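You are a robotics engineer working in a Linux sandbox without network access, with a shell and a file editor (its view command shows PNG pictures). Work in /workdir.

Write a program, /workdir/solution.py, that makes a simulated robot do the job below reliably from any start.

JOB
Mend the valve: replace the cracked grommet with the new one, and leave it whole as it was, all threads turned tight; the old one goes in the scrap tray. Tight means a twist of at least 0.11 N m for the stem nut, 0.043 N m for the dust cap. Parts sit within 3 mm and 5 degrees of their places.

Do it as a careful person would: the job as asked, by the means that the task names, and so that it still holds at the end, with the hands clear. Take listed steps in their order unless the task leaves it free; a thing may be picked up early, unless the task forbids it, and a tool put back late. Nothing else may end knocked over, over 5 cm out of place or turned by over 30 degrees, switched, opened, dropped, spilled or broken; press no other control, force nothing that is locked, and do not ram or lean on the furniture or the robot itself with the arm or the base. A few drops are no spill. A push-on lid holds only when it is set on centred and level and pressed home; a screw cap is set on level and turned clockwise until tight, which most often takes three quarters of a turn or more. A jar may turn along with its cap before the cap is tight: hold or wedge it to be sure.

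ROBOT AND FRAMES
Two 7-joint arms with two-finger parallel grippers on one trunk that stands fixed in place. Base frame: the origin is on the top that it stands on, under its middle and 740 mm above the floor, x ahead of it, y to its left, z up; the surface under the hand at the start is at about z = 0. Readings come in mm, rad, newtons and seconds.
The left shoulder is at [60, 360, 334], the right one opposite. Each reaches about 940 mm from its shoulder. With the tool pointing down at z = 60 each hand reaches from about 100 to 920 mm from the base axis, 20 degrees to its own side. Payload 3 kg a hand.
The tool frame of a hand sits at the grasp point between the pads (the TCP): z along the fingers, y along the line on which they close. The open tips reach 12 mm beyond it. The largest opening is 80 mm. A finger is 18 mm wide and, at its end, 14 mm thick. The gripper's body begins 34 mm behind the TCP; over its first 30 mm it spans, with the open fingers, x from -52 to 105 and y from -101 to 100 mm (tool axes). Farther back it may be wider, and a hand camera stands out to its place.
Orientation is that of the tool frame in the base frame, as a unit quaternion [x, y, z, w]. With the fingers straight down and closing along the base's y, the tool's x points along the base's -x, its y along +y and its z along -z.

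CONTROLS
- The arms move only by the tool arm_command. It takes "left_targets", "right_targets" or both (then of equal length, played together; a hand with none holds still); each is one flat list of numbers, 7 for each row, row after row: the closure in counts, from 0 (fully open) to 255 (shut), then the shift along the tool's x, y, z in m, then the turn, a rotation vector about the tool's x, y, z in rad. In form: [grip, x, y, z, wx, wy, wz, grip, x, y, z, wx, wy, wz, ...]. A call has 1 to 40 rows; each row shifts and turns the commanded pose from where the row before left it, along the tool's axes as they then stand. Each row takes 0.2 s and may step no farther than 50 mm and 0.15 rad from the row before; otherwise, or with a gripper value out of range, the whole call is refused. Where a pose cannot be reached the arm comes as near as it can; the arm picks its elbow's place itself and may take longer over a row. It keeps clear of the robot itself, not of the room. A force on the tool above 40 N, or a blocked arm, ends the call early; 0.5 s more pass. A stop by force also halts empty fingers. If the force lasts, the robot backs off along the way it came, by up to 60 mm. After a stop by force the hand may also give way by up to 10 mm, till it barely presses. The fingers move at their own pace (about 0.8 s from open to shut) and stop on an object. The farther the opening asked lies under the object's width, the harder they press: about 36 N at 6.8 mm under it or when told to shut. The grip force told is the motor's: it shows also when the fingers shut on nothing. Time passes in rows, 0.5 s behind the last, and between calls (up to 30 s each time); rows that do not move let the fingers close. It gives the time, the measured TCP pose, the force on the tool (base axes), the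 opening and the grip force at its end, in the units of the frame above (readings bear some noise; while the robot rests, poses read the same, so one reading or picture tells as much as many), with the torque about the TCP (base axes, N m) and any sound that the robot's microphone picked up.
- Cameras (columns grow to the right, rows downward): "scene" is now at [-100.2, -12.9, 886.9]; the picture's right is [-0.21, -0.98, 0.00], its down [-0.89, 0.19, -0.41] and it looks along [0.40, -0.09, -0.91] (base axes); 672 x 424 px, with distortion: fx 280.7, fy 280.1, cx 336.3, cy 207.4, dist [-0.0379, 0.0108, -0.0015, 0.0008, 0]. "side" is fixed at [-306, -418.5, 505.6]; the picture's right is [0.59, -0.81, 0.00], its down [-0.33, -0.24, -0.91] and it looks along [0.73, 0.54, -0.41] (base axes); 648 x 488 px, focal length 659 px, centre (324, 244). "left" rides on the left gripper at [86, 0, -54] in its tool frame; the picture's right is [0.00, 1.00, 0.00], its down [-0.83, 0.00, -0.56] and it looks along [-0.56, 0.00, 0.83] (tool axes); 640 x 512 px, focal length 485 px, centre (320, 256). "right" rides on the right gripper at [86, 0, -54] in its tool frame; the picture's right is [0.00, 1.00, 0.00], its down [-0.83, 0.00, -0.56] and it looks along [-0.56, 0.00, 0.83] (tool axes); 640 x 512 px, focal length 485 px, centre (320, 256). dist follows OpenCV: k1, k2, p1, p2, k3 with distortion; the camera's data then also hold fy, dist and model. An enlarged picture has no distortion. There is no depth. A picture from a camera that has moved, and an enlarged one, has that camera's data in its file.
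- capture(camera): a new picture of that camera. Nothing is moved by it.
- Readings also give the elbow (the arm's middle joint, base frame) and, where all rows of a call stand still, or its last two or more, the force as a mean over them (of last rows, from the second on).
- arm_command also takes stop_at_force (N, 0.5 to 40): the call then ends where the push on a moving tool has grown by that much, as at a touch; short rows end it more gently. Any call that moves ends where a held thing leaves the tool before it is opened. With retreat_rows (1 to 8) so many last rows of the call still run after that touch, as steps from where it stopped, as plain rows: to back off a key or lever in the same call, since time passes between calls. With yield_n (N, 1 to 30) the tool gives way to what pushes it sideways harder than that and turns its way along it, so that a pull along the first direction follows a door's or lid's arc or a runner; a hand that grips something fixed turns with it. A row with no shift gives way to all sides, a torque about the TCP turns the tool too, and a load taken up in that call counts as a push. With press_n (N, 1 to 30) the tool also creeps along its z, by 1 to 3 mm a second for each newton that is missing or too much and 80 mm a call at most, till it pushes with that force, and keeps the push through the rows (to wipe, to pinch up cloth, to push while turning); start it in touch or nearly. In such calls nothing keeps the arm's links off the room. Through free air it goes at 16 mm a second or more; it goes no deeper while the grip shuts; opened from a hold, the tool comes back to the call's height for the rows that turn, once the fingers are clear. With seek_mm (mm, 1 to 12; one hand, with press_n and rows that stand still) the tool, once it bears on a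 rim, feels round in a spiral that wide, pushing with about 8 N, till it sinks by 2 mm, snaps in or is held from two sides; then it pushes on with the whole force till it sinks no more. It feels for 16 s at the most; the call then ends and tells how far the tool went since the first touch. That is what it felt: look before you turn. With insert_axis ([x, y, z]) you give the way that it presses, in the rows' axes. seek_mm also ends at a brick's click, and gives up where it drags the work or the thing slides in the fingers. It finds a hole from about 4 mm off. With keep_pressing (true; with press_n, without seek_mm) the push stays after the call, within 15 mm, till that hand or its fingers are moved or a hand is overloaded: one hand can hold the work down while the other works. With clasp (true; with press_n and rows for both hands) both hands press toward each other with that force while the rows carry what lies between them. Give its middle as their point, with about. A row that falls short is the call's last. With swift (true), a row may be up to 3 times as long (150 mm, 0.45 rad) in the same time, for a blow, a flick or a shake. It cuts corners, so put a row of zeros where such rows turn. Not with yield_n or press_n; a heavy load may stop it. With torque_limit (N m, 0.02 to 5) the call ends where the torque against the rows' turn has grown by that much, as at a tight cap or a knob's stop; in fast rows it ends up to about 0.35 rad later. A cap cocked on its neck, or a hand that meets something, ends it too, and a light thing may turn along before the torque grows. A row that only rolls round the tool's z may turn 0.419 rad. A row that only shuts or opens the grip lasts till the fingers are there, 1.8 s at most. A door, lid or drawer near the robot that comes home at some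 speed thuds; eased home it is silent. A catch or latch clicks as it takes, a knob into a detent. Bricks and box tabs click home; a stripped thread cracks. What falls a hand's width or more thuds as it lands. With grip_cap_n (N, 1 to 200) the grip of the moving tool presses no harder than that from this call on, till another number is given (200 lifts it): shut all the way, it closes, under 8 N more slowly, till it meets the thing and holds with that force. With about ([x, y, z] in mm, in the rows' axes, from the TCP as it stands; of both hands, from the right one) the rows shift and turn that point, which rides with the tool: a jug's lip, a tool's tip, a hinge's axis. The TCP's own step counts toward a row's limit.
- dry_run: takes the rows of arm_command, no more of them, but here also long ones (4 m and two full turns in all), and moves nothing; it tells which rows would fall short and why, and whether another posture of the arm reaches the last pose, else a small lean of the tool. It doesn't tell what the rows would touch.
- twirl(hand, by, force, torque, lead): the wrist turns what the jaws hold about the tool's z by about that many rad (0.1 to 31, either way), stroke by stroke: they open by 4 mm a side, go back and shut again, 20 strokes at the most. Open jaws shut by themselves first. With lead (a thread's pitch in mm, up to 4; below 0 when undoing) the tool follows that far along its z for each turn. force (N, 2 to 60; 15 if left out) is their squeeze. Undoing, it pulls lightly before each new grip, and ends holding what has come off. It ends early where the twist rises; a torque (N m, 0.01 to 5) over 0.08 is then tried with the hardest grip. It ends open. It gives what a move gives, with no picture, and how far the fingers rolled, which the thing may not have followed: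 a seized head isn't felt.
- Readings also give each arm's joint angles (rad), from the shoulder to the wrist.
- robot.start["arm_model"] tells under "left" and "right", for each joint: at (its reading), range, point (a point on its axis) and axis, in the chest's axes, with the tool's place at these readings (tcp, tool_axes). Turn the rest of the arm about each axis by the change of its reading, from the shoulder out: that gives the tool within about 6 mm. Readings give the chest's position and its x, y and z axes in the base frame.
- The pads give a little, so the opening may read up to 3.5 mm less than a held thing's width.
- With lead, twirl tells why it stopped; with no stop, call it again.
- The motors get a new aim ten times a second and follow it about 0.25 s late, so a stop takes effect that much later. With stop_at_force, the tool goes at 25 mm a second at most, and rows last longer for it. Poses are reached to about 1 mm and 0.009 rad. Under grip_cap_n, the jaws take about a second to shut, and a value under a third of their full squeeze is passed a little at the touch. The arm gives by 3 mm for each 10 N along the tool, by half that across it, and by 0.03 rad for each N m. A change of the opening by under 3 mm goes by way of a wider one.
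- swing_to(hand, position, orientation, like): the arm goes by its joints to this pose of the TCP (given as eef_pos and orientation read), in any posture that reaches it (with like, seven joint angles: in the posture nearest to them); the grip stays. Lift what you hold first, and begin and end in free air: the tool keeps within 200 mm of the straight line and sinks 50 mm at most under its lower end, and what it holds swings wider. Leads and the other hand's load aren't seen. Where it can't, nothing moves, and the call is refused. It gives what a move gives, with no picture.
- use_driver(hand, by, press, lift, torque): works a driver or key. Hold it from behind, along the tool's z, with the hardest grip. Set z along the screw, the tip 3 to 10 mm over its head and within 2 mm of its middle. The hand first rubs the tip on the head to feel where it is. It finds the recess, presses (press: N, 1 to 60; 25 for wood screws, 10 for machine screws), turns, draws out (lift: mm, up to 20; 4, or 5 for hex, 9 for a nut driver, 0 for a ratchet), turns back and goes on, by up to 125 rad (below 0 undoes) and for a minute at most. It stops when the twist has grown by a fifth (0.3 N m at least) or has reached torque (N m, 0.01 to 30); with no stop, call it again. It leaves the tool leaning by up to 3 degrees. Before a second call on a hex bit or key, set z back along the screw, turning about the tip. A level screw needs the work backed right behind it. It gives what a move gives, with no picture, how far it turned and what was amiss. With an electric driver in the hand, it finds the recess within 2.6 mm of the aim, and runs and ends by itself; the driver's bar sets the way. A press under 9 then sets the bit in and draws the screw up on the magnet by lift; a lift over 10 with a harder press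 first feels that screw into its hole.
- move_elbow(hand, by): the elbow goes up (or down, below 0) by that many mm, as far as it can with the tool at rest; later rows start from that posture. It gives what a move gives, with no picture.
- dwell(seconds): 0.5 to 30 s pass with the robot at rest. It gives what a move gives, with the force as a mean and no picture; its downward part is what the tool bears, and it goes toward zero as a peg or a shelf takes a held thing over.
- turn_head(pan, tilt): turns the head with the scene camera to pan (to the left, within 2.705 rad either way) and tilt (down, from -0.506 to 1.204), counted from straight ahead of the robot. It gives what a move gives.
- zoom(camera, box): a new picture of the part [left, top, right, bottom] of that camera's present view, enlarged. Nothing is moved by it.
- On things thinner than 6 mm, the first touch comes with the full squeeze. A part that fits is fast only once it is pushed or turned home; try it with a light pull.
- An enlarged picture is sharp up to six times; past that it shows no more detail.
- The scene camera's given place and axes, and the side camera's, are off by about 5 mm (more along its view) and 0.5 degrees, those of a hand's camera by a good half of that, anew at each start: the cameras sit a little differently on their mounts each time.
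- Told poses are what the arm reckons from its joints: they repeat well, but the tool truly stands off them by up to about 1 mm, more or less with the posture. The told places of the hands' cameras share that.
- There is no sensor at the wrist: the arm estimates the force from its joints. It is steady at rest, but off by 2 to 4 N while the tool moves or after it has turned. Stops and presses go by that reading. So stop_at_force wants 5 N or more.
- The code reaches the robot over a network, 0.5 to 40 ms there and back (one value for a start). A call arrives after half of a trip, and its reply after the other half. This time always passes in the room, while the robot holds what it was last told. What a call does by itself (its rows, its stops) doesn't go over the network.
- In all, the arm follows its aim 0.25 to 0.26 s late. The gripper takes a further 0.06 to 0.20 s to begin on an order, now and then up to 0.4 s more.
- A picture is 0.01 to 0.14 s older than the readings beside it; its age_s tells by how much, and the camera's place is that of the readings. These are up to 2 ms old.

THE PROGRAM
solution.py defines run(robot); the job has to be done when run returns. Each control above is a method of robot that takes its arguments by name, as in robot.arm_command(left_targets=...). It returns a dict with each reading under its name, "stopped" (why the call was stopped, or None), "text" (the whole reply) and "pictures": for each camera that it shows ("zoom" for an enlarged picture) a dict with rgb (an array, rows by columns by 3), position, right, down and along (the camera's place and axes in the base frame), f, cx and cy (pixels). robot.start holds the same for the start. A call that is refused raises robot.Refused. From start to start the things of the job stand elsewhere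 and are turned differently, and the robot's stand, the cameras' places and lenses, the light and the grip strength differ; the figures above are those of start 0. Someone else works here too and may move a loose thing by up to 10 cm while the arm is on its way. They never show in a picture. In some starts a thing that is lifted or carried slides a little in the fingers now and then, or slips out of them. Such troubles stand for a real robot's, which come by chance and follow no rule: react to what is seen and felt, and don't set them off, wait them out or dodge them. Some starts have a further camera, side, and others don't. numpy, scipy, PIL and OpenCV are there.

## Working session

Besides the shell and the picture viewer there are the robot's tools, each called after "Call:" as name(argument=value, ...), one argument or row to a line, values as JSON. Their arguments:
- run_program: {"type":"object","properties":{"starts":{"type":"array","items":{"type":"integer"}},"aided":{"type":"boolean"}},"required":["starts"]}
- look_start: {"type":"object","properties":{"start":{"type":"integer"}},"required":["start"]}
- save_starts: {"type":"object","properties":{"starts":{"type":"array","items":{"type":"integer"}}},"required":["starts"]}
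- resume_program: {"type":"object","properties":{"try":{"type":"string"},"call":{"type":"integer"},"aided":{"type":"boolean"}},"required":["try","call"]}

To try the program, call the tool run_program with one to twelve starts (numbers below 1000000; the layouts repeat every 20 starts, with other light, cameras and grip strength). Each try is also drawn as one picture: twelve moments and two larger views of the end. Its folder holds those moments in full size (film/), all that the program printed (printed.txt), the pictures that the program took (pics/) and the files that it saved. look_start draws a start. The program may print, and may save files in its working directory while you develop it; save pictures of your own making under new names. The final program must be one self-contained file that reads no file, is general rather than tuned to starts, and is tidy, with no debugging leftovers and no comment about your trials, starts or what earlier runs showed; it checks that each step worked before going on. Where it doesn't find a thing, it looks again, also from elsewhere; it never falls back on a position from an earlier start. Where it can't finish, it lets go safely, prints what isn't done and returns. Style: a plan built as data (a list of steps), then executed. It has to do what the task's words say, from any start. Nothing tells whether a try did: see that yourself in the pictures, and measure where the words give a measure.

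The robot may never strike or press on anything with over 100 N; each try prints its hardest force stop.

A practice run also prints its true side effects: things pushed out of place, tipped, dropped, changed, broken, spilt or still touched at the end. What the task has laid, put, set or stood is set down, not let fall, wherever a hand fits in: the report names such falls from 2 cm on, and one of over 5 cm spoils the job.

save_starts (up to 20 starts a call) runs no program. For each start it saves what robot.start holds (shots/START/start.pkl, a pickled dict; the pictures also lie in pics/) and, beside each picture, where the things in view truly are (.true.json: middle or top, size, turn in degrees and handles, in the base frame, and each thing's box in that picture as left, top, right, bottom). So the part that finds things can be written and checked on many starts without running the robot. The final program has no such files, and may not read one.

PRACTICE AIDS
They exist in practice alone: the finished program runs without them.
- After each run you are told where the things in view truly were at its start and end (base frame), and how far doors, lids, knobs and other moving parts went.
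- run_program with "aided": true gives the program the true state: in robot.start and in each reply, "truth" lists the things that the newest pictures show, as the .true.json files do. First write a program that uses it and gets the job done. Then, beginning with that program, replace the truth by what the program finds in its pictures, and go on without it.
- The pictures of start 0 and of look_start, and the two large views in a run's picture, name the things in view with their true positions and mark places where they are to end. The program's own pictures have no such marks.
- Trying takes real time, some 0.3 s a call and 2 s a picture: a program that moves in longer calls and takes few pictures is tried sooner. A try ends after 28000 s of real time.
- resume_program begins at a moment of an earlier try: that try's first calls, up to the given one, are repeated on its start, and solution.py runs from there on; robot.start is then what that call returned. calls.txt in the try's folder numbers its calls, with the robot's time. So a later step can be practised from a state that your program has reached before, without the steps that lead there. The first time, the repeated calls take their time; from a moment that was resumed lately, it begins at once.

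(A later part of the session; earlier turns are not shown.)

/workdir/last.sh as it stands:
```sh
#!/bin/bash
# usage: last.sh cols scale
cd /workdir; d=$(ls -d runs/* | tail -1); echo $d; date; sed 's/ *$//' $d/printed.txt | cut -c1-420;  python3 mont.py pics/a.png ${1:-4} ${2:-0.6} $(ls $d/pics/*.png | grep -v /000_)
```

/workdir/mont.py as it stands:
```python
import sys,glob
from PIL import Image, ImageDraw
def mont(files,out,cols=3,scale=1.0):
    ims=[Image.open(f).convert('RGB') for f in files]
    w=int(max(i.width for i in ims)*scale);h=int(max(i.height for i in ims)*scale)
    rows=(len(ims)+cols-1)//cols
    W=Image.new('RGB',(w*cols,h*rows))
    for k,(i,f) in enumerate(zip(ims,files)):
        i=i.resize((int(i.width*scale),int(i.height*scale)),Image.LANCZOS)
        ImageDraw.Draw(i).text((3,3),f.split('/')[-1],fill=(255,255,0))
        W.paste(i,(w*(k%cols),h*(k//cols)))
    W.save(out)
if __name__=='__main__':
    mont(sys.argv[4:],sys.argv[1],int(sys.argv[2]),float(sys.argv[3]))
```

Call:
run_program(
  starts=[1,2,3,4,5,6],
  aided=true,
)

```text
start 1: the program ran to its end; ended at 35 s after 30 calls; force stops 0; side effects: vr grommet is still touched; picture: runs/014_start1/film.png
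truly, at the start (base frame, mm): new grommet middle [180.0, 25.0, 20.0], turned -107.0 degrees; seat washer middle [250.0, 150.0, 68.0], turned -90.0 degrees; stem nut middle [250.0, 150.0, 78.0], turned -90.0 degrees; dust cap middle [250.0, 150.0, 97.0], turned -90.0 degrees; cracked grommet middle [250.0, 150.0, 62.0], turned -90.0 degrees; scrap top [270.0, -110.0, 4.0], turned -90.0 degrees; leaflet middle [469.0, 197.0, 133.0], turned -78.0 degrees; peg stand middle [250.0, 350.0, 13.0], turned -90.0 degrees
truly, at the end (base frame, mm): new grommet middle [181.0, 25.0, 45.0], turned -113.0 degrees; seat washer middle [250.0, 150.0, 68.0], turned -90.0 degrees; stem nut middle [250.0, 150.0, 78.0], turned -90.0 degrees; dust cap middle [250.0, 150.0, 97.0], turned -90.0 degrees; cracked grommet middle [250.0, 150.0, 62.0], turned -90.0 degrees; scrap top [270.0, -110.0, 4.0], turned -90.0 degrees; round peg block middle [180.0, 25.0, 13.0], turned -107.0 degrees; scrap tray middle [270.0, -110.0, 14.0], turned -90.0 degrees; leaflet middle [469.0, 197.0, 133.0], turned -78.0 degrees; peg stand middle [250.0, 350.0, 13.0], turned -90.0 degrees; oil can middle [580.0, 701.0, 93.0], turned -70.0 degrees
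3  0.3  0. ] Tz 0.13  
      q [ 1.04  0.35  0.15  2.65 -0.38  0.15 -0.02]
shut t 16.0 p [180.7  24.9  25.9] e [89.92 -0.16 -0.32] w 15.1 ff 37.7 F [-0.6  0.5 -0.2] Tz 0.14  
   18.7 15.1 37.4 (array([ 0. , -0.1, -5.5]), 2)  []
   21.0 15.1 37.7 (array([ 0.5, -0.2, -5.3]), 1)  []
   23.1 15.1 37.8 (array([ 0.4, -0.8, -5.6]), 1)  []
   25.4 15.1 37.4 (array([-0.2,  0.3, -5.4]), 1)  []
   27.7 15.1 38.0 (array([ 0.3, -0.1, -5.2]), 0)  []
   30.2 15.1 38.2 (array([ 0. ,  0. , -5.3]), 0)  []
   32.3 15.1 38.1 (array([ 0. ,  0.4, -5.3]), 1)  []
   34.6 15.1 37.4 (array([ 0.4,  0. , -5.2]), 1)  []

start 2: the program ran to its end; ended at 35 s after 30 calls; force stops 0; side effects: vr grommet is still touched; picture: runs/014_start2/film.png
truly, at the start (base frame, mm): new grommet middle [167.0, 34.0, 20.0], turned -125.0 degrees; seat washer middle [200.0, 150.0, 68.0], turned -90.0 degrees; stem nut middle [200.0, 150.0, 78.0], turned -90.0 degrees; dust cap middle [200.0, 150.0, 97.0], turned -90.0 degrees; cracked grommet middle [200.0, 150.0, 62.0], turned -90.0 degrees; scrap top [220.0, -110.0, 4.0], turned -90.0 degrees; leaflet middle [429.0, 261.0, 133.0], turned -90.0 degrees; oil can middle [530.0, 701.0, 93.0], turned -70.0 degrees; scrap tray middle [220.0, -110.0, 14.0], turned -90.0 degrees; peg stand middle [200.0, 350.0, 13.0], turned -90.0 degrees; round peg block middle [167.0, 34.0, 13.0], turned -125.0 degrees
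truly, at the end (base frame, mm): new grommet middle [167.0, 34.0, 44.0], turned -102.0 degrees; seat washer middle [200.0, 150.0, 68.0], turned -90.0 degrees; stem nut middle [200.0, 150.0, 78.0], turned -90.0 degrees; dust cap middle [200.0, 150.0, 97.0], turned -90.0 degrees; cracked grommet middle [200.0, 150.0, 62.0], turned -90.0 degrees; scrap top [220.0, -110.0, 4.0], turned -90.0 degrees; round peg block middle [167.0, 34.0, 13.0], turned -125.0 degrees; scrap tray middle [220.0, -110.0, 14.0], turned -90.0 degrees; peg stand middle [200.0, 350.0, 13.0], turned -90.0 degrees; leaflet middle [429.0, 261.0, 133.0], turned -90.0 degrees; oil can middle [530.0, 701.0, 93.0], turned -70.0 degrees
6  0.6  4.2] Tz 0.12  
      q [ 1.02  0.37  0.19  2.63 -0.43  0.16  0.05]
shut t 16.2 p [166.6  34.4  25.7] e [90.16  0.08  0.08] w 15.8 ff 29.7 F [-4.6  0.3  4. ] Tz 0.12  
   18.9 16.2 29.6 (array([-0.6,  0.2, -5.3]), 3)  []
   21.4 15.8 30.1 (array([ 0.2,  0.3, -5.3]), 2)  []
   23.5 15.8 30.1 (array([-0.2,  0. , -5.6]), 3)  []
   25.8 15.8 29.9 (array([ 0.4, -0.4, -5.7]), 2)  []
   28.2 15.8 29.5 (array([-0.2,  0.2, -5.6]), 3)  []
   30.3 15.8 30.0 (array([ 0.5,  0. , -4.6]), 2)  []
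   32.6 15.8 29.7 (array([ 0.1,  0.3, -5.6]), 2)  []
   34.8 15.8 30.1 (array([ 0.4, -0.6, -5.6]), 2)  []

start 3: the program ran to its end; ended at 36 s after 30 calls; force stops 0; side effects: vr grommet is still touched; picture: runs/014_start3/film.png
truly, at the start (base frame, mm): new grommet middle [223.0, -24.0, 20.0], turned -72.0 degrees; seat washer middle [300.0, 100.0, 68.0], turned -90.0 degrees; stem nut middle [300.0, 100.0, 78.0], turned -90.0 degrees; dust cap middle [300.0, 100.0, 97.0], turned -90.0 degrees; cracked grommet middle [300.0, 100.0, 62.0], turned -90.0 degrees; scrap top [342.0, -33.0, 4.0], turned -91.0 degrees; leaflet middle [554.0, 61.0, 133.0], turned -100.0 degrees; torch middle [610.0, -440.0, 22.0], turned -65.0 degrees; oil can middle [630.0, 650.0, 93.0], turned -70.0 degrees; peg stand middle [300.0, 300.0, 13.0], turned -90.0 degrees; scrap tray middle [342.0, -33.0, 14.0], turned -91.0 degrees
truly, at the end (base frame, mm): new grommet middle [223.0, -24.0, 45.0], turned -71.0 degrees; seat washer middle [300.0, 100.0, 68.0], turned -90.0 degrees; stem nut middle [300.0, 100.0, 78.0], turned -90.0 degrees; dust cap middle [300.0, 100.0, 97.0], turned -90.0 degrees; cracked grommet middle [300.0, 100.0, 62.0], turned -90.0 degrees; scrap top [342.0, -33.0, 4.0], turned -91.0 degrees; round peg block middle [223.0, -24.0, 13.0], turned -72.0 degrees; scrap tray middle [342.0, -33.0, 14.0], turned -91.0 degrees; leaflet middle [554.0, 61.0, 133.0], turned -100.0 degrees; peg stand middle [300.0, 300.0, 13.0], turned -90.0 degrees; oil can middle [630.0, 650.0, 93.0], turned -70.0 degrees
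.9  2.2 -1.7] Tz 0.0  
      q [ 0.82  0.33  0.17  2.73 -0.56  0.1  -0.03]
shut t 17.1 p [223.1 -24.   25.2] e [89.84  0.   -0.16] w 15.1 ff 37.8 F [-1.6  2.5 -2.1] Tz 0.01  
   19.8 15.1 37.8 (array([ 0.2,  0.4, -4.9]), 0)  []
   22.0 15.1 37.7 (array([-0.1,  0.2, -4.9]), 0)  []
   24.3 15.1 38.3 (array([-0.3,  0.7, -5.1]), 0)  []
   26.7 15.1 37.7 (array([-0.4,  0.1, -4.8]), 0)  []
   29.0 15.1 37.7 (array([-0.4,  0.2, -5.8]), 0)  []
   31.4 15.1 37.8 (array([ 0.1,  0.8, -5.7]), 0)  []
   33.7 15.1 38.5 (array([ 0.2, -0.2, -5.2]), 0)  []
   35.9 15.1 38.2 (array([ 0. , -0.2, -5.4]), 0)  []

start 4: the program ran to its end; ended at 36 s after 30 calls; force stops 0; side effects: vr grommet is still touched; picture: runs/014_start4/film.png
truly, at the start (base frame, mm): new grommet middle [252.0, -69.0, 20.0], turned -100.0 degrees; seat washer middle [300.0, 100.0, 68.0], turned -90.0 degrees; stem nut middle [300.0, 100.0, 78.0], turned -90.0 degrees; dust cap middle [300.0, 100.0, 97.0], turned -90.0 degrees; cracked grommet middle [300.0, 100.0, 62.0], turned -90.0 degrees; scrap top [356.0, -48.0, 4.0], turned 83.0 degrees; leaflet middle [569.0, 52.0, 133.0], turned -86.0 degrees; oil can middle [630.0, 650.0, 93.0], turned -70.0 degrees
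truly, at the end (base frame, mm): new grommet middle [252.0, -68.0, 43.0], turned -100.0 degrees; seat washer middle [300.0, 100.0, 68.0], turned -90.0 degrees; stem nut middle [300.0, 100.0, 78.0], turned -90.0 degrees; dust cap middle [300.0, 100.0, 97.0], turned -90.0 degrees; cracked grommet middle [300.0, 100.0, 62.0], turned -90.0 degrees; scrap top [356.0, -48.0, 4.0], turned 83.0 degrees; round peg block middle [251.0, -69.0, 13.0], turned -100.0 degrees; scrap tray middle [356.0, -48.0, 14.0], turned 83.0 degrees; leaflet middle [569.0, 52.0, 133.0], turned -86.0 degrees; peg stand middle [300.0, 300.0, 13.0], turned -90.0 degrees; oil can middle [630.0, 650.0, 93.0], turned -70.0 degrees
.3  0.7  2.7] Tz 0.2  
      q [ 0.74  0.29  0.1   2.8  -0.59  0.05 -0.14]
shut t 16.8 p [251.5 -69.2  26.6] e [89.92 -0.24  0.24] w 15.6 ff 39.9 F [-0.3  0.9  2.9] Tz 0.29  
   19.5 15.6 39.7 (array([ 0.4,  0.1, -6.8]), 1)  []
   21.7 15.6 40.2 (array([ 0.5,  0. , -6.4]), 0)  []
   24.0 15.6 40.1 (array([-0.1, -0.4, -6.7]), 1)  []
   26.4 15.6 40.0 (array([-0.2,  0. , -6.7]), 0)  []
   28.7 15.6 40.0 (array([-0.2, -0.4, -6.6]), 0)  []
   30.9 15.6 40.0 (array([-0.5,  0.2, -6.4]), 0)  []
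   33.2 15.6 39.9 (array([ 0.1,  0. , -6.6]), 0)  []
   35.6 15.6 40.5 (array([-0.4,  0.1, -6.7]), 0)  []

start 5: the program ran to its end; ended at 38 s after 30 calls; force stops 0; side effects: vr grommet is still touched; picture: runs/014_start5/film.png
truly, at the start (base frame, mm): new grommet middle [144.0, -78.0, 20.0], turned -74.0 degrees; seat washer middle [200.0, 50.0, 68.0], turned -90.0 degrees; stem nut middle [200.0, 50.0, 78.0], turned -90.0 degrees; dust cap middle [200.0, 50.0, 97.0], turned -90.0 degrees; cracked grommet middle [200.0, 50.0, 62.0], turned -90.0 degrees; scrap top [220.0, -210.0, 4.0], turned -90.0 degrees; leaflet middle [406.0, 152.0, 133.0], turned -73.0 degrees; peg stand middle [200.0, 250.0, 13.0], turned -90.0 degrees; oil can middle [530.0, 600.0, 93.0], turned -70.0 degrees; torch middle [510.0, -490.0, 22.0], turned -65.0 degrees
truly, at the end (base frame, mm): new grommet middle [144.0, -79.0, 44.0], turned -67.0 degrees; seat washer middle [200.0, 50.0, 68.0], turned -90.0 degrees; stem nut middle [200.0, 50.0, 78.0], turned -90.0 degrees; dust cap middle [200.0, 50.0, 97.0], turned -90.0 degrees; cracked grommet middle [200.0, 50.0, 62.0], turned -90.0 degrees; scrap top [220.0, -210.0, 4.0], turned -90.0 degrees; round peg block middle [144.0, -78.0, 13.0], turned -74.0 degrees; scrap tray middle [220.0, -210.0, 14.0], turned -90.0 degrees; peg stand middle [200.0, 250.0, 13.0], turned -90.0 degrees; leaflet middle [406.0, 152.0, 133.0], turned -73.0 degrees; torch middle [510.0, -490.0, 22.0], turned -65.0 degrees
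3 -0.2  3.8] Tz 0.34  
      q [ 1.04  0.42  0.26  2.52 -0.47  0.24  0.16]
shut t 19.3 p [144.3 -77.4  26. ] e [-90.     0.41   0.08] w 15.5 ff 31.1 F [0.8 0.2 4. ] Tz 0.29  
   22.1 15.5 30.7 (array([-0.1, -0.3, -6.1]), 1)  []
   24.4 15.1 30.9 (array([-0.1, -0.3, -5.5]), 1)  []
   26.6 15.1 31.1 (array([ 0.1,  0. , -5.5]), 1)  []
   28.7 15.1 30.9 (array([ 0.4,  0.1, -6.4]), 0)  []
   30.8 15.1 30.6 (array([-0.1, -0.3, -6.3]), 0)  []
   33.2 15.1 31.2 (array([-0.2,  0.3, -6. ]), 1)  []
   35.5 15.1 31.3 (array([-0.1, -0.2, -6.4]), 1)  []
   37.9 15.1 31.2 (array([-0.2, -0.5, -5.9]), 1)  []

start 6: the program ran to its end; ended at 38 s after 30 calls; force stops 0; side effects: vr grommet is still touched; picture: runs/014_start6/film.png
truly, at the start (base frame, mm): new grommet middle [320.0, -224.0, 20.0], turned -100.0 degrees; seat washer middle [250.0, 0.0, 68.0], turned -90.0 degrees; stem nut middle [250.0, 0.0, 78.0], turned -90.0 degrees; dust cap middle [250.0, 0.0, 97.0], turned -90.0 degrees; cracked grommet middle [250.0, 0.0, 62.0], turned -90.0 degrees; scrap top [195.0, -226.0, 4.0], turned 4.0 degrees; leaflet middle [420.0, 112.0, 133.0], turned -86.0 degrees; round peg block middle [320.0, -224.0, 13.0], turned -100.0 degrees; torch middle [560.0, -540.0, 22.0], turned -65.0 degrees; scrap tray middle [195.0, -226.0, 14.0], turned 4.0 degrees
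truly, at the end (base frame, mm): new grommet middle [321.0, -224.0, 44.0], turned -101.0 degrees; seat washer middle [250.0, 0.0, 68.0], turned -90.0 degrees; stem nut middle [250.0, 0.0, 78.0], turned -90.0 degrees; dust cap middle [250.0, 0.0, 97.0], turned -90.0 degrees; cracked grommet middle [250.0, 0.0, 62.0], turned -90.0 degrees; scrap top [195.0, -226.0, 4.0], turned 4.0 degrees; round peg block middle [320.0, -224.0, 13.0], turned -100.0 degrees; scrap tray middle [195.0, -226.0, 14.0], turned 4.0 degrees; leaflet middle [420.0, 112.0, 133.0], turned -86.0 degrees; torch middle [560.0, -540.0, 22.0], turned -65.0 degrees; peg stand middle [250.0, 200.0, 13.0], turned -90.0 degrees
1.3  0.4] Tz 0.14  
      q [ 1.05  0.74  0.11  1.83 -0.14  0.57  1.24]
shut t 19.9 p [ 319.7 -224.4   25.7] e [ 0.    0.34 -0.  ] w 15.7 ff 43.1 F [-0.3 -2.1  0.6] Tz 0.04  
   22.6 15.7 42.9 (array([ 0.2,  0.1, -6.1]), 1)  []
   24.9 15.7 42.9 (array([ 1. ,  0.4, -5.5]), 1)  []
   27.1 15.7 42.9 (array([ 0.1,  0.5, -5.7]), 1)  []
   29.2 15.7 42.4 (array([ 1. ,  0.4, -5.9]), 1)  []
   31.5 15.7 43.4 (array([ 0.8, -0.1, -5.4]), 1)  []
   33.7 15.7 43.0 (array([ 0.6,  0.3, -5.4]), 1)  []
   35.8 15.5 43.3 (array([ 0.1,  0.1, -5.8]), 0)  []
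   38.1 15.5 42.8 (array([ 1. ,  0.2, -5.5]), 0)  []
```

```bash
cd /workdir; for d in $(ls -d runs/* | tail -6); do echo $d; sed 's/ *$//' $d/printed.txt | grep -v '^hi\|^valve\|^over' | cut -c1-330; done
```

```text
runs/014_start1
right
      q [ 0.88 -0.02  0.34  2.06  0.    1.09 -0.36]
      q [ 0.89  0.32  0.31  2.25 -0.17  0.59 -0.23]
tray t 9.8 p [289.8 -80.5 131. ] e [90.16  0.   -0.  ] w 79.9 ff 0.1 F [ 0.4  1.3 -2.1] Tz 0.04
      q [ 0.66 -0.12  0.24  2.85  0.07  0.41 -0.74]
      q [ 0.81 -0.01  0.46  2.72  0.    0.44 -0.3 ]
G [180.  25.  20.] [180.  25.  20.]
90 {'stopped': None, 'text': 'every row is in reach', 'every row is in reach': ''}
at t 14.9 p [180.7  24.9  25.9] e [89.92 -0.16 -0.32] w 30.4 ff 0.0 F [-0.3  0.3  0. ] Tz 0.13
      q [ 1.04  0.35  0.15  2.65 -0.38  0.15 -0.02]
shut t 16.0 p [180.7  24.9  25.9] e [89.92 -0.16 -0.32] w 15.1 ff 37.7 F [-0.6  0.5 -0.2] Tz 0.14
   18.7 15.1 37.4 (array([ 0. , -0.1, -5.5]), 2)  []
   21.0 15.1 37.7 (array([ 0.5, -0.2, -5.3]), 1)  []
   23.1 15.1 37.8 (array([ 0.4, -0.8, -5.6]), 1)  []
   25.4 15.1 37.4 (array([-0.2,  0.3, -5.4]), 1)  []
   27.7 15.1 38.0 (array([ 0.3, -0.1, -5.2]), 0)  []
   30.2 15.1 38.2 (array([ 0. ,  0. , -5.3]), 0)  []
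   32.3 15.1 38.1 (array([ 0. ,  0.4, -5.3]), 1)  []
   34.6 15.1 37.4 (array([ 0.4,  0. , -5.2]), 1)  []

runs/014_start2
right
      q [ 0.9  -0.06  0.4   2.12  0.02  1.09 -0.28]
      q [ 0.93  0.29  0.36  2.3  -0.19  0.58 -0.14]
tray t 9.9 p [238.9 -79.8 130.1] e [89.84  0.32  0.16] w 79.9 ff 0.1 F [-4.4  1.1  5.8] Tz 0.15
      q [ 0.8  -0.2   0.24  2.94  0.13  0.4  -0.66]
      q [ 0.87  0.    0.43  2.7  -0.03  0.44 -0.24]
G [167.  34.  20.] [167.  34.  20.]
90 {'stopped': None, 'text': 'every row is in reach', 'every row is in reach': ''}
at t 15.1 p [166.6  34.4  25.7] e [90.16  0.08 -0.08] w 30.4 ff 0.1 F [-4.6  0.6  4.2] Tz 0.12
      q [ 1.02  0.37  0.19  2.63 -0.43  0.16  0.05]
shut t 16.2 p [166.6  34.4  25.7] e [90.16  0.08  0.08] w 15.8 ff 29.7 F [-4.6  0.3  4. ] Tz 0.12
   18.9 16.2 29.6 (array([-0.6,  0.2, -5.3]), 3)  []
   21.4 15.8 30.1 (array([ 0.2,  0.3, -5.3]), 2)  []
   23.5 15.8 30.1 (array([-0.2,  0. , -5.6]), 3)  []
   25.8 15.8 29.9 (array([ 0.4, -0.4, -5.7]), 2)  []
   28.2 15.8 29.5 (array([-0.2,  0.2, -5.6]), 3)  []
   30.3 15.8 30.0 (array([ 0.5,  0. , -4.6]), 2)  []
   32.6 15.8 29.7 (array([ 0.1,  0.3, -5.6]), 2)  []
   34.8 15.8 30.1 (array([ 0.4, -0.6, -5.6]), 2)  []

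runs/014_start3
right
      q [ 0.64 -0.1   0.44  2.15  0.05  1.08 -0.52]
      q [ 0.67  0.27  0.41  2.33 -0.2   0.57 -0.34]
tray t 10.4 p [361.4  -3.  129.1] e [89.84  0.16  0.16] w 80.0 ff 0.0 F [-2.   3.4 -1.2] Tz -0.03
      q [ 0.48  0.15  0.38  2.51 -0.11  0.49 -0.62]
      q [ 0.61 -0.09  0.53  2.81  0.11  0.41 -0.52]
G [223. -24.  20.] [223. -24.  20.]
90 {'stopped': None, 'text': 'every row is in reach', 'every row is in reach': ''}
at t 16.1 p [223.3 -23.9  25.3] e [89.84 -0.16  0.16] w 30.2 ff 0.0 F [-1.9  2.2 -1.7] Tz 0.0
      q [ 0.82  0.33  0.17  2.73 -0.56  0.1  -0.03]
shut t 17.1 p [223.1 -24.   25.2] e [89.84  0.   -0.16] w 15.1 ff 37.8 F [-1.6  2.5 -2.1] Tz 0.01
   19.8 15.1 37.8 (array([ 0.2,  0.4, -4.9]), 0)  []
   22.0 15.1 37.7 (array([-0.1,  0.2, -4.9]), 0)  []
   24.3 15.1 38.3 (array([-0.3,  0.7, -5.1]), 0)  []
   26.7 15.1 37.7 (array([-0.4,  0.1, -4.8]), 0)  []
   29.0 15.1 37.7 (array([-0.4,  0.2, -5.8]), 0)  []
   31.4 15.1 37.8 (array([ 0.1,  0.8, -5.7]), 0)  []
   33.7 15.1 38.5 (array([ 0.2, -0.2, -5.2]), 0)  []
   35.9 15.1 38.2 (array([ 0. , -0.2, -5.4]), 0)  []

runs/014_start4
right
      q [ 0.63 -0.1   0.45  2.15  0.05  1.08 -0.52]
      q [ 0.66  0.28  0.41  2.33 -0.21  0.56 -0.33]
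tray t 10.2 p [376.3 -18.6 129.6] e [90.    0.    0.32] w 80.0 ff 0.1 F [1.8 0.8 0.7] Tz 0.13
      q [ 0.44  0.14  0.37  2.52 -0.1   0.49 -0.67]
      q [ 0.56 -0.16  0.47  2.88  0.19  0.42 -0.71]
G [252. -69.  20.] [252. -69.  20.]
90 {'stopped': None, 'text': 'every row is in reach', 'every row is in reach': ''}
at t 15.8 p [251.5 -69.2  26.6] e [89.92 -0.08  0.24] w 30.4 ff 0.0 F [-0.3  0.7  2.7] Tz 0.2
      q [ 0.74  0.29  0.1   2.8  -0.59  0.05 -0.14]
shut t 16.8 p [251.5 -69.2  26.6] e [89.92 -0.24  0.24] w 15.6 ff 39.9 F [-0.3  0.9  2.9] Tz 0.29
   19.5 15.6 39.7 (array([ 0.4,  0.1, -6.8]), 1)  []
   21.7 15.6 40.2 (array([ 0.5,  0. , -6.4]), 0)  []
   24.0 15.6 40.1 (array([-0.1, -0.4, -6.7]), 1)  []
   26.4 15.6 40.0 (array([-0.2,  0. , -6.7]), 0)  []
   28.7 15.6 40.0 (array([-0.2, -0.4, -6.6]), 0)  []
   30.9 15.6 40.0 (array([-0.5,  0.2, -6.4]), 0)  []
   33.2 15.6 39.9 (array([ 0.1,  0. , -6.6]), 0)  []
   35.6 15.6 40.5 (array([-0.4,  0.1, -6.7]), 0)  []

runs/014_start5
left
      q [ 0.84 -0.69  0.28  2.67  0.19  1.16 -0.6 ]
      q [ 0.79 -0.18  0.41  2.91  0.18  0.41 -0.55]
tray t 12.4 p [ 240.7 -239.8  129.1] e [-90.     0.08   0.24] w 79.9 ff 0.0 F [1.6 1.  3.2] Tz 0.34
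      q [ 0.91  0.54  0.39  1.91 -0.29  0.75 -0.1 ]
      q [ 0.83  0.1   0.53  2.59 -0.12  0.46 -0.11]
G [144. -78.  20.] [144. -78.  20.]
90 {'stopped': None, 'text': 'every row is in reach', 'every row is in reach': ''}
at t 18.2 p [144.2 -77.5  26. ] e [-90.    -0.16  -0.  ] w 30.2 ff 0.0 F [ 0.3 -0.2  3.8] Tz 0.34
      q [ 1.04  0.42  0.26  2.52 -0.47  0.24  0.16]
shut t 19.3 p [144.3 -77.4  26. ] e [-90.     0.41   0.08] w 15.5 ff 31.1 F [0.8 0.2 4. ] Tz 0.29
   22.1 15.5 30.7 (array([-0.1, -0.3, -6.1]), 1)  []
   24.4 15.1 30.9 (array([-0.1, -0.3, -5.5]), 1)  []
   26.6 15.1 31.1 (array([ 0.1,  0. , -5.5]), 1)  []
   28.7 15.1 30.9 (array([ 0.4,  0.1, -6.4]), 0)  []
   30.8 15.1 30.6 (array([-0.1, -0.3, -6.3]), 0)  []
   33.2 15.1 31.2 (array([-0.2,  0.3, -6. ]), 1)  []
   35.5 15.1 31.3 (array([-0.1, -0.2, -6.4]), 1)  []
   37.9 15.1 31.2 (array([-0.2, -0.5, -5.9]), 1)  []

runs/014_start6
left
      q [ 0.87 -0.45  0.2   2.5   0.09  1.08 -0.56]
      q [ 0.83 -0.    0.26  2.71 -0.01  0.44 -0.48]
tray t 10.9 p [ 215.4 -255.3  130.2] e [-89.68   0.24  -0.08] w 79.9 ff 0.1 F [ 2.3 -0.2  2.2] Tz -0.25
      q [ 0.91  0.57  0.44  1.88 -0.34  0.77 -0.03]
      q [ 0.76  0.58  0.42  1.86 -0.32  0.77 -0.22]
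G [ 320. -224.   20.] [ 320. -224.   20.]
0 {'stopped': None, 'text': 'every row is in reach', 'every row is in reach': ''}
at t 18.8 p [ 319.6 -224.4   25.8] e [ 0.   -0.11 -0.  ] w 30.4 ff 0.1 F [-0.4 -1.3  0.4] Tz 0.14
      q [ 1.05  0.74  0.11  1.83 -0.14  0.57  1.24]
shut t 19.9 p [ 319.7 -224.4   25.7] e [ 0.    0.34 -0.  ] w 15.7 ff 43.1 F [-0.3 -2.1  0.6] Tz 0.04
   22.6 15.7 42.9 (array([ 0.2,  0.1, -6.1]), 1)  []
   24.9 15.7 42.9 (array([ 1. ,  0.4, -5.5]), 1)  []
   27.1 15.7 42.9 (array([ 0.1,  0.5, -5.7]), 1)  []
   29.2 15.7 42.4 (array([ 1. ,  0.4, -5.9]), 1)  []
   31.5 15.7 43.4 (array([ 0.8, -0.1, -5.4]), 1)  []
   33.7 15.7 43.0 (array([ 0.6,  0.3, -5.4]), 1)  []
   35.8 15.5 43.3 (array([ 0.1,  0.1, -5.8]), 0)  []
   38.1 15.5 42.8 (array([ 1. ,  0.2, -5.5]), 0)  []
```

```bash
cd /workdir; 
cat >> dev/lib0.py <<'EOF'
import builtins
_logf=open('log.txt','w')
def print(*a): builtins.print(*a,file=_logf,flush=True)
def quiet(): pass
EOF
cat dev/lib0.py dev/e11.py > solution.py; sed -i 's#\$d/printed.txt#$d/log.txt $d/printed.txt#' last.sh
```

```text
(no output)
```

Call:
run_program(
  starts=[7,8,9,10,11,12,13,14,15,16,17,19],
  aided=true,
)

```text
start 7: the program ran to its end; ended at 34 s after 30 calls; force stops 0; side effects: vr grommet is still touched; picture: runs/015_start7/film.png
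truly, at the start (base frame, mm): new grommet middle [265.0, 75.0, 20.0], turned -77.0 degrees; seat washer middle [300.0, 200.0, 68.0], turned -90.0 degrees; stem nut middle [300.0, 200.0, 78.0], turned -90.0 degrees; dust cap middle [300.0, 200.0, 97.0], turned -90.0 degrees; cracked grommet middle [300.0, 200.0, 62.0], turned -90.0 degrees; scrap top [320.0, -60.0, 4.0], turned -90.0 degrees; leaflet middle [565.0, 219.0, 133.0], turned -83.0 degrees; peg stand middle [300.0, 400.0, 13.0], turned -90.0 degrees; oil can middle [630.0, 750.0, 93.0], turned -70.0 degrees
truly, at the end (base frame, mm): new grommet middle [265.0, 75.0, 44.0], turned -76.0 degrees; seat washer middle [300.0, 200.0, 68.0], turned -90.0 degrees; stem nut middle [300.0, 200.0, 78.0], turned -90.0 degrees; dust cap middle [300.0, 200.0, 97.0], turned -90.0 degrees; cracked grommet middle [300.0, 200.0, 62.0], turned -90.0 degrees; scrap top [320.0, -60.0, 4.0], turned -90.0 degrees; round peg block middle [266.0, 75.0, 13.0], turned -77.0 degrees; scrap tray middle [320.0, -60.0, 14.0], turned -90.0 degrees; leaflet middle [565.0, 219.0, 133.0], turned -83.0 degrees; peg stand middle [300.0, 400.0, 13.0], turned -90.0 degrees

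start 8: the program ran to its end; ended at 36 s after 30 calls; force stops 0; side effects: vr grommet is still touched; picture: runs/015_start8/film.png
truly, at the start (base frame, mm): new grommet middle [224.0, -5.0, 20.0], turned -105.0 degrees; seat washer middle [300.0, 150.0, 68.0], turned -90.0 degrees; stem nut middle [300.0, 150.0, 78.0], turned -90.0 degrees; dust cap middle [300.0, 150.0, 97.0], turned -90.0 degrees; scrap top [320.0, -110.0, 4.0], turned -90.0 degrees; leaflet middle [532.0, 60.0, 133.0], turned -106.0 degrees; oil can middle [630.0, 700.0, 93.0], turned -70.0 degrees; peg stand middle [300.0, 350.0, 13.0], turned -90.0 degrees; torch middle [610.0, -390.0, 22.0], turned -65.0 degrees
truly, at the end (base frame, mm): new grommet middle [224.0, -5.0, 45.0], turned -106.0 degrees; seat washer middle [300.0, 150.0, 68.0], turned -90.0 degrees; stem nut middle [300.0, 150.0, 78.0], turned -90.0 degrees; dust cap middle [300.0, 150.0, 97.0], turned -90.0 degrees; scrap top [320.0, -110.0, 4.0], turned -90.0 degrees; round peg block middle [224.0, -5.0, 13.0], turned -106.0 degrees; scrap tray middle [320.0, -110.0, 14.0], turned -90.0 degrees; leaflet middle [532.0, 60.0, 133.0], turned -106.0 degrees; peg stand middle [300.0, 350.0, 13.0], turned -90.0 degrees; oil can middle [630.0, 700.0, 93.0], turned -70.0 degrees

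start 9: the program ran to its end; ended at 38 s after 30 calls; force stops 0; side effects: vr grommet is still touched; picture: runs/015_start9/film.png
truly, at the start (base frame, mm): new grommet middle [200.0, -28.0, 20.0], turned -88.0 degrees; seat washer middle [200.0, 100.0, 68.0], turned -90.0 degrees; stem nut middle [200.0, 100.0, 78.0], turned -90.0 degrees; dust cap middle [200.0, 100.0, 97.0], turned -90.0 degrees; cracked grommet middle [200.0, 100.0, 62.0], turned -90.0 degrees; scrap top [220.0, -160.0, 4.0], turned -90.0 degrees; leaflet middle [397.0, 226.0, 133.0], turned -85.0 degrees; torch middle [510.0, -440.0, 22.0], turned -65.0 degrees; peg stand middle [200.0, 300.0, 13.0], turned -90.0 degrees
truly, at the end (base frame, mm): new grommet middle [200.0, -29.0, 44.0], turned -89.0 degrees; seat washer middle [200.0, 100.0, 68.0], turned -90.0 degrees; stem nut middle [200.0, 100.0, 78.0], turned -90.0 degrees; dust cap middle [200.0, 100.0, 97.0], turned -90.0 degrees; cracked grommet middle [200.0, 100.0, 62.0], turned -90.0 degrees; round peg block middle [200.0, -28.0, 13.0], turned -88.0 degrees; scrap tray middle [220.0, -160.0, 14.0], turned -90.0 degrees; leaflet middle [397.0, 226.0, 133.0], turned -85.0 degrees; peg stand middle [200.0, 300.0, 13.0], turned -90.0 degrees; oil can middle [530.0, 651.0, 93.0], turned -70.0 degrees

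start 10: the program ran to its end; ended at 35 s after 30 calls; force stops 0; side effects: vr grommet is still touched; picture: runs/015_start10/film.png
truly, at the start (base frame, mm): new grommet middle [130.0, -109.0, 20.0], turned -87.0 degrees; seat washer middle [200.0, 50.0, 68.0], turned -90.0 degrees; stem nut middle [200.0, 50.0, 78.0], turned -90.0 degrees; dust cap middle [200.0, 50.0, 97.0], turned -90.0 degrees; cracked grommet middle [200.0, 50.0, 62.0], turned -90.0 degrees; scrap top [220.0, -210.0, 4.0], turned -90.0 degrees; leaflet middle [473.0, 88.0, 133.0], turned -97.0 degrees; torch middle [510.0, -490.0, 22.0], turned -65.0 degrees
truly, at the end (base frame, mm): new grommet middle [129.0, -109.0, 43.0], turned -87.0 degrees; seat washer middle [200.0, 50.0, 68.0], turned -90.0 degrees; stem nut middle [200.0, 50.0, 78.0], turned -90.0 degrees; dust cap middle [200.0, 50.0, 97.0], turned -90.0 degrees; cracked grommet middle [200.0, 50.0, 62.0], turned -90.0 degrees; scrap top [220.0, -210.0, 4.0], turned -90.0 degrees; round peg block middle [130.0, -109.0, 13.0], turned -87.0 degrees; scrap tray middle [220.0, -210.0, 14.0], turned -90.0 degrees; peg stand middle [200.0, 250.0, 13.0], turned -90.0 degrees; torch middle [510.0, -490.0, 22.0], turned -65.0 degrees; leaflet middle [473.0, 88.0, 133.0], turned -97.0 degrees

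start 11: the program ran to its end; ended at 34 s after 30 calls; force stops 0; side effects: vr grommet is still touched; picture: runs/015_start11/film.png
truly, at the start (base frame, mm): new grommet middle [235.0, 11.0, 20.0], turned -109.0 degrees; seat washer middle [300.0, 100.0, 68.0], turned -90.0 degrees; stem nut middle [300.0, 100.0, 78.0], turned -90.0 degrees; dust cap middle [300.0, 100.0, 97.0], turned -90.0 degrees; cracked grommet middle [300.0, 100.0, 62.0], turned -90.0 degrees; scrap top [271.0, -128.0, 4.0], turned -87.0 degrees; leaflet middle [530.0, 153.0, 133.0], turned -106.0 degrees; torch middle [610.0, -440.0, 22.0], turned -65.0 degrees; oil can middle [630.0, 650.0, 93.0], turned -70.0 degrees
truly, at the end (base frame, mm): new grommet middle [235.0, 12.0, 44.0], turned -111.0 degrees; seat washer middle [300.0, 100.0, 68.0], turned -90.0 degrees; stem nut middle [300.0, 100.0, 78.0], turned -90.0 degrees; dust cap middle [300.0, 100.0, 97.0], turned -90.0 degrees; cracked grommet middle [300.0, 100.0, 62.0], turned -90.0 degrees; scrap top [271.0, -128.0, 4.0], turned -87.0 degrees; round peg block middle [236.0, 11.0, 13.0], turned -109.0 degrees; scrap tray middle [271.0, -128.0, 14.0], turned -87.0 degrees; peg stand middle [300.0, 300.0, 13.0], turned -90.0 degrees; leaflet middle [530.0, 153.0, 133.0], turned -106.0 degrees; oil can middle [630.0, 650.0, 93.0], turned -70.0 degrees

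start 12: the program ran to its end; ended at 36 s after 30 calls; force stops 0; side effects: vr grommet is still touched; picture: runs/015_start12/film.png
truly, at the start (base frame, mm): new grommet middle [270.0, -31.0, 20.0], turned -119.0 degrees; seat washer middle [250.0, 100.0, 68.0], turned -90.0 degrees; stem nut middle [250.0, 100.0, 78.0], turned -90.0 degrees; dust cap middle [250.0, 100.0, 97.0], turned -90.0 degrees; cracked grommet middle [250.0, 100.0, 62.0], turned -90.0 degrees; scrap top [270.0, -160.0, 4.0], turned -90.0 degrees; leaflet middle [508.0, 112.0, 133.0], turned -106.0 degrees; scrap tray middle [270.0, -160.0, 14.0], turned -90.0 degrees; round peg block middle [270.0, -31.0, 13.0], turned -119.0 degrees; torch middle [560.0, -440.0, 22.0], turned -65.0 degrees; peg stand middle [250.0, 300.0, 13.0], turned -90.0 degrees
truly, at the end (base frame, mm): new grommet middle [270.0, -30.0, 43.0], turned -117.0 degrees; seat washer middle [250.0, 100.0, 68.0], turned -90.0 degrees; stem nut middle [250.0, 100.0, 78.0], turned -90.0 degrees; dust cap middle [250.0, 100.0, 97.0], turned -90.0 degrees; cracked grommet middle [250.0, 100.0, 62.0], turned -90.0 degrees; scrap top [270.0, -160.0, 4.0], turned -90.0 degrees; round peg block middle [269.0, -31.0, 13.0], turned -119.0 degrees; scrap tray middle [270.0, -160.0, 14.0], turned -90.0 degrees; leaflet middle [508.0, 112.0, 133.0], turned -106.0 degrees; peg stand middle [250.0, 300.0, 13.0], turned -90.0 degrees; oil can middle [580.0, 651.0, 93.0], turned -70.0 degrees

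start 13: the program ran to its end; ended at 35 s after 30 calls; force stops 0; side effects: vr grommet is still touched; picture: runs/015_start13/film.png
truly, at the start (base frame, mm): new grommet middle [282.0, -27.0, 20.0], turned -83.0 degrees; seat washer middle [300.0, 100.0, 68.0], turned -90.0 degrees; stem nut middle [300.0, 100.0, 78.0], turned -90.0 degrees; dust cap middle [300.0, 100.0, 97.0], turned -90.0 degrees; cracked grommet middle [300.0, 100.0, 62.0], turned -90.0 degrees; scrap top [262.0, -122.0, 4.0], turned 7.0 degrees; leaflet middle [547.0, 4.0, 133.0], turned -110.0 degrees; peg stand middle [300.0, 300.0, 13.0], turned -90.0 degrees
truly, at the end (base frame, mm): new grommet middle [282.0, -26.0, 46.0], turned -51.0 degrees; seat washer middle [300.0, 100.0, 68.0], turned -90.0 degrees; stem nut middle [300.0, 100.0, 78.0], turned -90.0 degrees; dust cap middle [300.0, 100.0, 97.0], turned -90.0 degrees; cracked grommet middle [300.0, 100.0, 62.0], turned -90.0 degrees; scrap top [262.0, -122.0, 4.0], turned 7.0 degrees; round peg block middle [282.0, -27.0, 13.0], turned -83.0 degrees; scrap tray middle [262.0, -122.0, 14.0], turned 7.0 degrees; leaflet middle [547.0, 4.0, 133.0], turned -110.0 degrees; peg stand middle [300.0, 300.0, 13.0], turned -90.0 degrees; oil can middle [630.0, 650.0, 93.0], turned -70.0 degrees

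start 14: the program ran to its end; ended at 34 s after 30 calls; force stops 0; side effects: vr grommet is still touched; picture: runs/015_start14/film.png
truly, at the start (base frame, mm): new grommet middle [127.0, 46.0, 20.0], turned -67.0 degrees; seat washer middle [200.0, 200.0, 68.0], turned -90.0 degrees; stem nut middle [200.0, 200.0, 78.0], turned -90.0 degrees; dust cap middle [200.0, 200.0, 97.0], turned -90.0 degrees; cracked grommet middle [200.0, 200.0, 62.0], turned -90.0 degrees; scrap top [220.0, -60.0, 4.0], turned -90.0 degrees; leaflet middle [440.0, 270.0, 133.0], turned -81.0 degrees; peg stand middle [200.0, 400.0, 13.0], turned -90.0 degrees; oil can middle [530.0, 751.0, 93.0], turned -70.0 degrees
truly, at the end (base frame, mm): new grommet middle [127.0, 47.0, 44.0], turned -67.0 degrees; seat washer middle [200.0, 200.0, 68.0], turned -90.0 degrees; stem nut middle [200.0, 200.0, 78.0], turned -90.0 degrees; dust cap middle [200.0, 200.0, 97.0], turned -90.0 degrees; cracked grommet middle [200.0, 200.0, 62.0], turned -90.0 degrees; scrap top [220.0, -60.0, 4.0], turned -90.0 degrees; round peg block middle [128.0, 46.0, 13.0], turned -67.0 degrees; scrap tray middle [220.0, -60.0, 14.0], turned -90.0 degrees; peg stand middle [200.0, 400.0, 13.0], turned -90.0 degrees; leaflet middle [440.0, 270.0, 133.0], turned -81.0 degrees; oil can middle [530.0, 751.0, 93.0], turned -70.0 degrees

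start 15: the program ran to its end; ended at 37 s after 30 calls; force stops 0; side effects: vr grommet is still touched; picture: runs/015_start15/film.png
truly, at the start (base frame, mm): new grommet middle [196.0, -21.0, 20.0], turned -99.0 degrees; seat washer middle [250.0, 100.0, 68.0], turned -90.0 degrees; stem nut middle [250.0, 100.0, 78.0], turned -90.0 degrees; dust cap middle [250.0, 100.0, 97.0], turned -90.0 degrees; cracked grommet middle [250.0, 100.0, 62.0], turned -90.0 degrees; scrap top [270.0, -160.0, 4.0], turned -90.0 degrees; leaflet middle [519.0, 145.0, 133.0], turned -78.0 degrees; peg stand middle [250.0, 300.0, 13.0], turned -90.0 degrees; torch middle [560.0, -440.0, 22.0], turned -65.0 degrees; oil can middle [580.0, 650.0, 93.0], turned -70.0 degrees
truly, at the end (base frame, mm): new grommet middle [196.0, -21.0, 44.0], turned -100.0 degrees; seat washer middle [250.0, 100.0, 68.0], turned -90.0 degrees; stem nut middle [250.0, 100.0, 78.0], turned -90.0 degrees; dust cap middle [250.0, 100.0, 97.0], turned -90.0 degrees; cracked grommet middle [250.0, 100.0, 62.0], turned -90.0 degrees; scrap top [270.0, -160.0, 4.0], turned -90.0 degrees; round peg block middle [196.0, -21.0, 13.0], turned -99.0 degrees; scrap tray middle [270.0, -160.0, 14.0], turned -90.0 degrees; peg stand middle [250.0, 300.0, 13.0], turned -90.0 degrees; leaflet middle [519.0, 145.0, 133.0], turned -78.0 degrees; oil can middle [580.0, 650.0, 93.0], turned -70.0 degrees

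start 16: the program ran to its end; ended at 35 s after 30 calls; force stops 0; side effects: vr grommet is still touched; picture: runs/015_start16/film.png
truly, at the start (base frame, mm): new grommet middle [190.0, -141.0, 20.0], turned -80.0 degrees; seat washer middle [250.0, 0.0, 68.0], turned -90.0 degrees; stem nut middle [250.0, 0.0, 78.0], turned -90.0 degrees; dust cap middle [250.0, 0.0, 97.0], turned -90.0 degrees; cracked grommet middle [250.0, 0.0, 62.0], turned -90.0 degrees; scrap top [270.0, -260.0, 4.0], turned -90.0 degrees; leaflet middle [538.0, -25.0, 133.0], turned -97.0 degrees; scrap tray middle [270.0, -260.0, 14.0], turned -90.0 degrees; torch middle [560.0, -540.0, 22.0], turned -65.0 degrees; round peg block middle [190.0, -141.0, 13.0], turned -80.0 degrees; peg stand middle [250.0, 200.0, 13.0], turned -90.0 degrees
truly, at the end (base frame, mm): new grommet middle [190.0, -141.0, 44.0], turned -78.0 degrees; seat washer middle [250.0, 0.0, 68.0], turned -90.0 degrees; stem nut middle [250.0, 0.0, 78.0], turned -90.0 degrees; dust cap middle [250.0, 0.0, 97.0], turned -90.0 degrees; cracked grommet middle [250.0, 0.0, 62.0], turned -90.0 degrees; scrap top [270.0, -260.0, 4.0], turned -90.0 degrees; round peg block middle [189.0, -141.0, 13.0], turned -79.0 degrees; scrap tray middle [270.0, -260.0, 14.0], turned -90.0 degrees; peg stand middle [250.0, 200.0, 13.0], turned -90.0 degrees; leaflet middle [538.0, -25.0, 133.0], turned -97.0 degrees; torch middle [560.0, -540.0, 22.0], turned -65.0 degrees

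start 17: the program ran to its end; ended at 34 s after 30 calls; force stops 0; side effects: vr grommet is still touched; picture: runs/015_start17/film.png
truly, at the start (base frame, mm): new grommet middle [82.0, 110.0, 20.0], turned -115.0 degrees; seat washer middle [150.0, 200.0, 68.0], turned -90.0 degrees; stem nut middle [150.0, 200.0, 78.0], turned -90.0 degrees; dust cap middle [150.0, 200.0, 97.0], turned -90.0 degrees; cracked grommet middle [150.0, 200.0, 62.0], turned -90.0 degrees; scrap top [170.0, -60.0, 4.0], turned -90.0 degrees; leaflet middle [407.0, 139.0, 133.0], turned -95.0 degrees; oil can middle [480.0, 750.0, 93.0], turned -70.0 degrees; peg stand middle [150.0, 400.0, 13.0], turned -90.0 degrees
truly, at the end (base frame, mm): new grommet middle [84.0, 110.0, 44.0], turned -113.0 degrees; seat washer middle [150.0, 200.0, 68.0], turned -90.0 degrees; stem nut middle [150.0, 200.0, 78.0], turned -90.0 degrees; dust cap middle [150.0, 200.0, 97.0], turned -90.0 degrees; cracked grommet middle [150.0, 200.0, 62.0], turned -90.0 degrees; round peg block middle [83.0, 110.0, 13.0], turned -114.0 degrees; scrap tray middle [170.0, -60.0, 14.0], turned -90.0 degrees; peg stand middle [150.0, 400.0, 13.0], turned -90.0 degrees; leaflet middle [407.0, 139.0, 133.0], turned -95.0 degrees; oil can middle [480.0, 750.0, 93.0], turned -70.0 degrees

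start 19: the program ran to its end; ended at 35 s after 30 calls; force stops 0; side effects: vr grommet is still touched; picture: runs/015_start19/film.png
truly, at the start (base frame, mm): new grommet middle [266.0, -29.0, 20.0], turned -82.0 degrees; seat washer middle [250.0, 100.0, 68.0], turned -90.0 degrees; stem nut middle [250.0, 100.0, 78.0], turned -90.0 degrees; dust cap middle [250.0, 100.0, 97.0], turned -90.0 degrees; cracked grommet middle [250.0, 100.0, 62.0], turned -90.0 degrees; scrap top [270.0, -160.0, 4.0], turned -90.0 degrees; leaflet middle [452.0, 28.0, 133.0], turned -87.0 degrees; oil can middle [580.0, 650.0, 93.0], turned -70.0 degrees; peg stand middle [250.0, 300.0, 13.0], turned -90.0 degrees
truly, at the end (base frame, mm): new grommet middle [267.0, -29.0, 45.0], turned -81.0 degrees; seat washer middle [250.0, 100.0, 68.0], turned -90.0 degrees; stem nut middle [250.0, 100.0, 78.0], turned -90.0 degrees; dust cap middle [250.0, 100.0, 97.0], turned -90.0 degrees; cracked grommet middle [250.0, 100.0, 62.0], turned -90.0 degrees; scrap top [270.0, -160.0, 4.0], turned -90.0 degrees; round peg block middle [266.0, -29.0, 13.0], turned -82.0 degrees; scrap tray middle [270.0, -160.0, 14.0], turned -90.0 degrees; leaflet middle [452.0, 28.0, 133.0], turned -87.0 degrees; peg stand middle [250.0, 300.0, 13.0], turned -90.0 degrees; oil can middle [580.0, 650.0, 93.0], turned -70.0 degrees
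```

```bash
cd /workdir; for d in $(ls -d runs/015*); do echo $d $(head -1 $d/log.txt) $(grep '^G' $d/log.txt); grep stopped $d/log.txt | cut -c1-400; tail -8 $d/log.txt | sed 's/array//; s/\[\]//' | awk '{$1="";$3="";print}' | tr -s ' ' | sed -n '1p;4p;8p' | tr '\n' '|'; echo; done
```

```text
runs/015_start10 left G [ 130. -109. 20.] [ 130. -109. 20.]
90 {'stopped': None, 'text': 'every row is in reach', 'every row is in reach': ''}
 16.1 (([-0.1, 0.6, -6.7]), 0)| 16.1 (([-0.2, 0.3, -6. ]), 0)| 16.1 (([-0.4, 0.3, -6.6]), 1)|
runs/015_start11 right G [235. 11. 20.] [235. 11. 20.]
90 {'stopped': None, 'text': 'every row is in reach', 'every row is in reach': ''}
 15.1 (([ 0.3, 1. , -5.5]), 0)| 15.1 (([ 0.5, 0.2, -6. ]), 0)| 15.1 (([ 0.4, 0.5, -5.6]), 0)|
runs/015_start12 right G [270. -31. 20.] [270. -31. 20.]
90 {'stopped': None, 'text': 'every row is in reach', 'every row is in reach': ''}
 15.1 (([-0.3, 0.3, -5.8]), 0)| 15.1 (([-0.3, 0.6, -5.7]), 0)| 15.1 (([-0.3, 0.6, -6.1]), 0)|
runs/015_start13 right G [282. -27. 20.] [282. -27. 20.]
90 {'stopped': None, 'text': 'every row is in reach', 'every row is in reach': ''}
 16.2 (([-0.4, 0.8, -4.3]), 7)| 16.0 (([-0.6, 0.5, -5.1]), 4)| 16.0 (([-0.1, 0.6, -4.4]), 4)|
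runs/015_start14 right G [127. 46. 20.] [127. 46. 20.]
90 {'stopped': None, 'text': 'every row is in reach', 'every row is in reach': ''}
 15.1 (([ 0.3, 0.4, -5. ]), 0)| 15.1 (([ 0. , -0.2, -5. ]), 1)| 15.1 (([-0.1, 0.4, -5.3]), 0)|
runs/015_start15 right G [196. -21. 20.] [196. -21. 20.]
90 {'stopped': None, 'text': 'every row is in reach', 'every row is in reach': ''}
 15.9 (([ 0.5, 0.2, -5.9]), 1)| 15.9 (([ 0.1, -0.3, -5. ]), 0)| 15.9 (([-0.2, 0.2, -5.2]), 0)|
runs/015_start16 left G [ 190. -141. 20.] [ 190. -141. 20.]
90 {'stopped': None, 'text': 'every row is in reach', 'every row is in reach': ''}
 15.8 (([ 0.1, 0. , -5.8]), 1)| 15.8 (([-0.1, 0.3, -5.5]), 0)| 15.8 (([ 0.2, 0.3, -5.8]), 0)|
runs/015_start17 right G [ 82. 110. 20.] [ 82. 110. 20.]
90 {'stopped': None, 'text': 'every row is in reach', 'every row is in reach': ''}
 15.2 (([-0.2, 0. , -5. ]), 0)| 15.2 (([ 0.6, 0.6, -5.1]), 0)| 15.2 (([ 0.8, -0.1, -5.4]), 0)|
runs/015_start19 right G [266. -29. 20.] [266. -29. 20.]
90 {'stopped': None, 'text': 'every row is in reach', 'every row is in reach': ''}
 16.2 (([ 0.4, -0.3, -4.5]), 7)| 16.2 (([ 0.1, -0.6, -4.3]), 7)| 16.2 (([-0.1, -0.6, -4.8]), 7)|
runs/015_start7 right G [265. 75. 20.] [265. 75. 20.]
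90 {'stopped': None, 'text': 'every row is in reach', 'every row is in reach': ''}
 15.6 (([-0.7, -1.2, -6.2]), 0)| 15.6 (([ 0.1, -0.7, -5.7]), 0)| 15.6 (([ 0.3, -1.1, -6.1]), 1)|
runs/015_start8 right G [224. -5. 20.] [224. -5. 20.]
90 {'stopped': None, 'text': 'every row is in reach', 'every row is in reach': ''}
 15.3 (([ 0.3, -0.2, -5.8]), 0)| 15.3 (([-0.1, 0. , -5.4]), 0)| 15.3 (([-0.2, -0.4, -5.5]), 0)|
runs/015_start9 right G [200. -28. 20.] [200. -28. 20.]
90 {'stopped': None, 'text': 'every row is in reach', 'every row is in reach': ''}
 16.1 (([ 0.2, 0.8, -5.4]), 2)| 16.1 (([-0.5, 0.2, -6.1]), 2)| 16.1 (([ 0. , -0.4, -5.9]), 2)|
```

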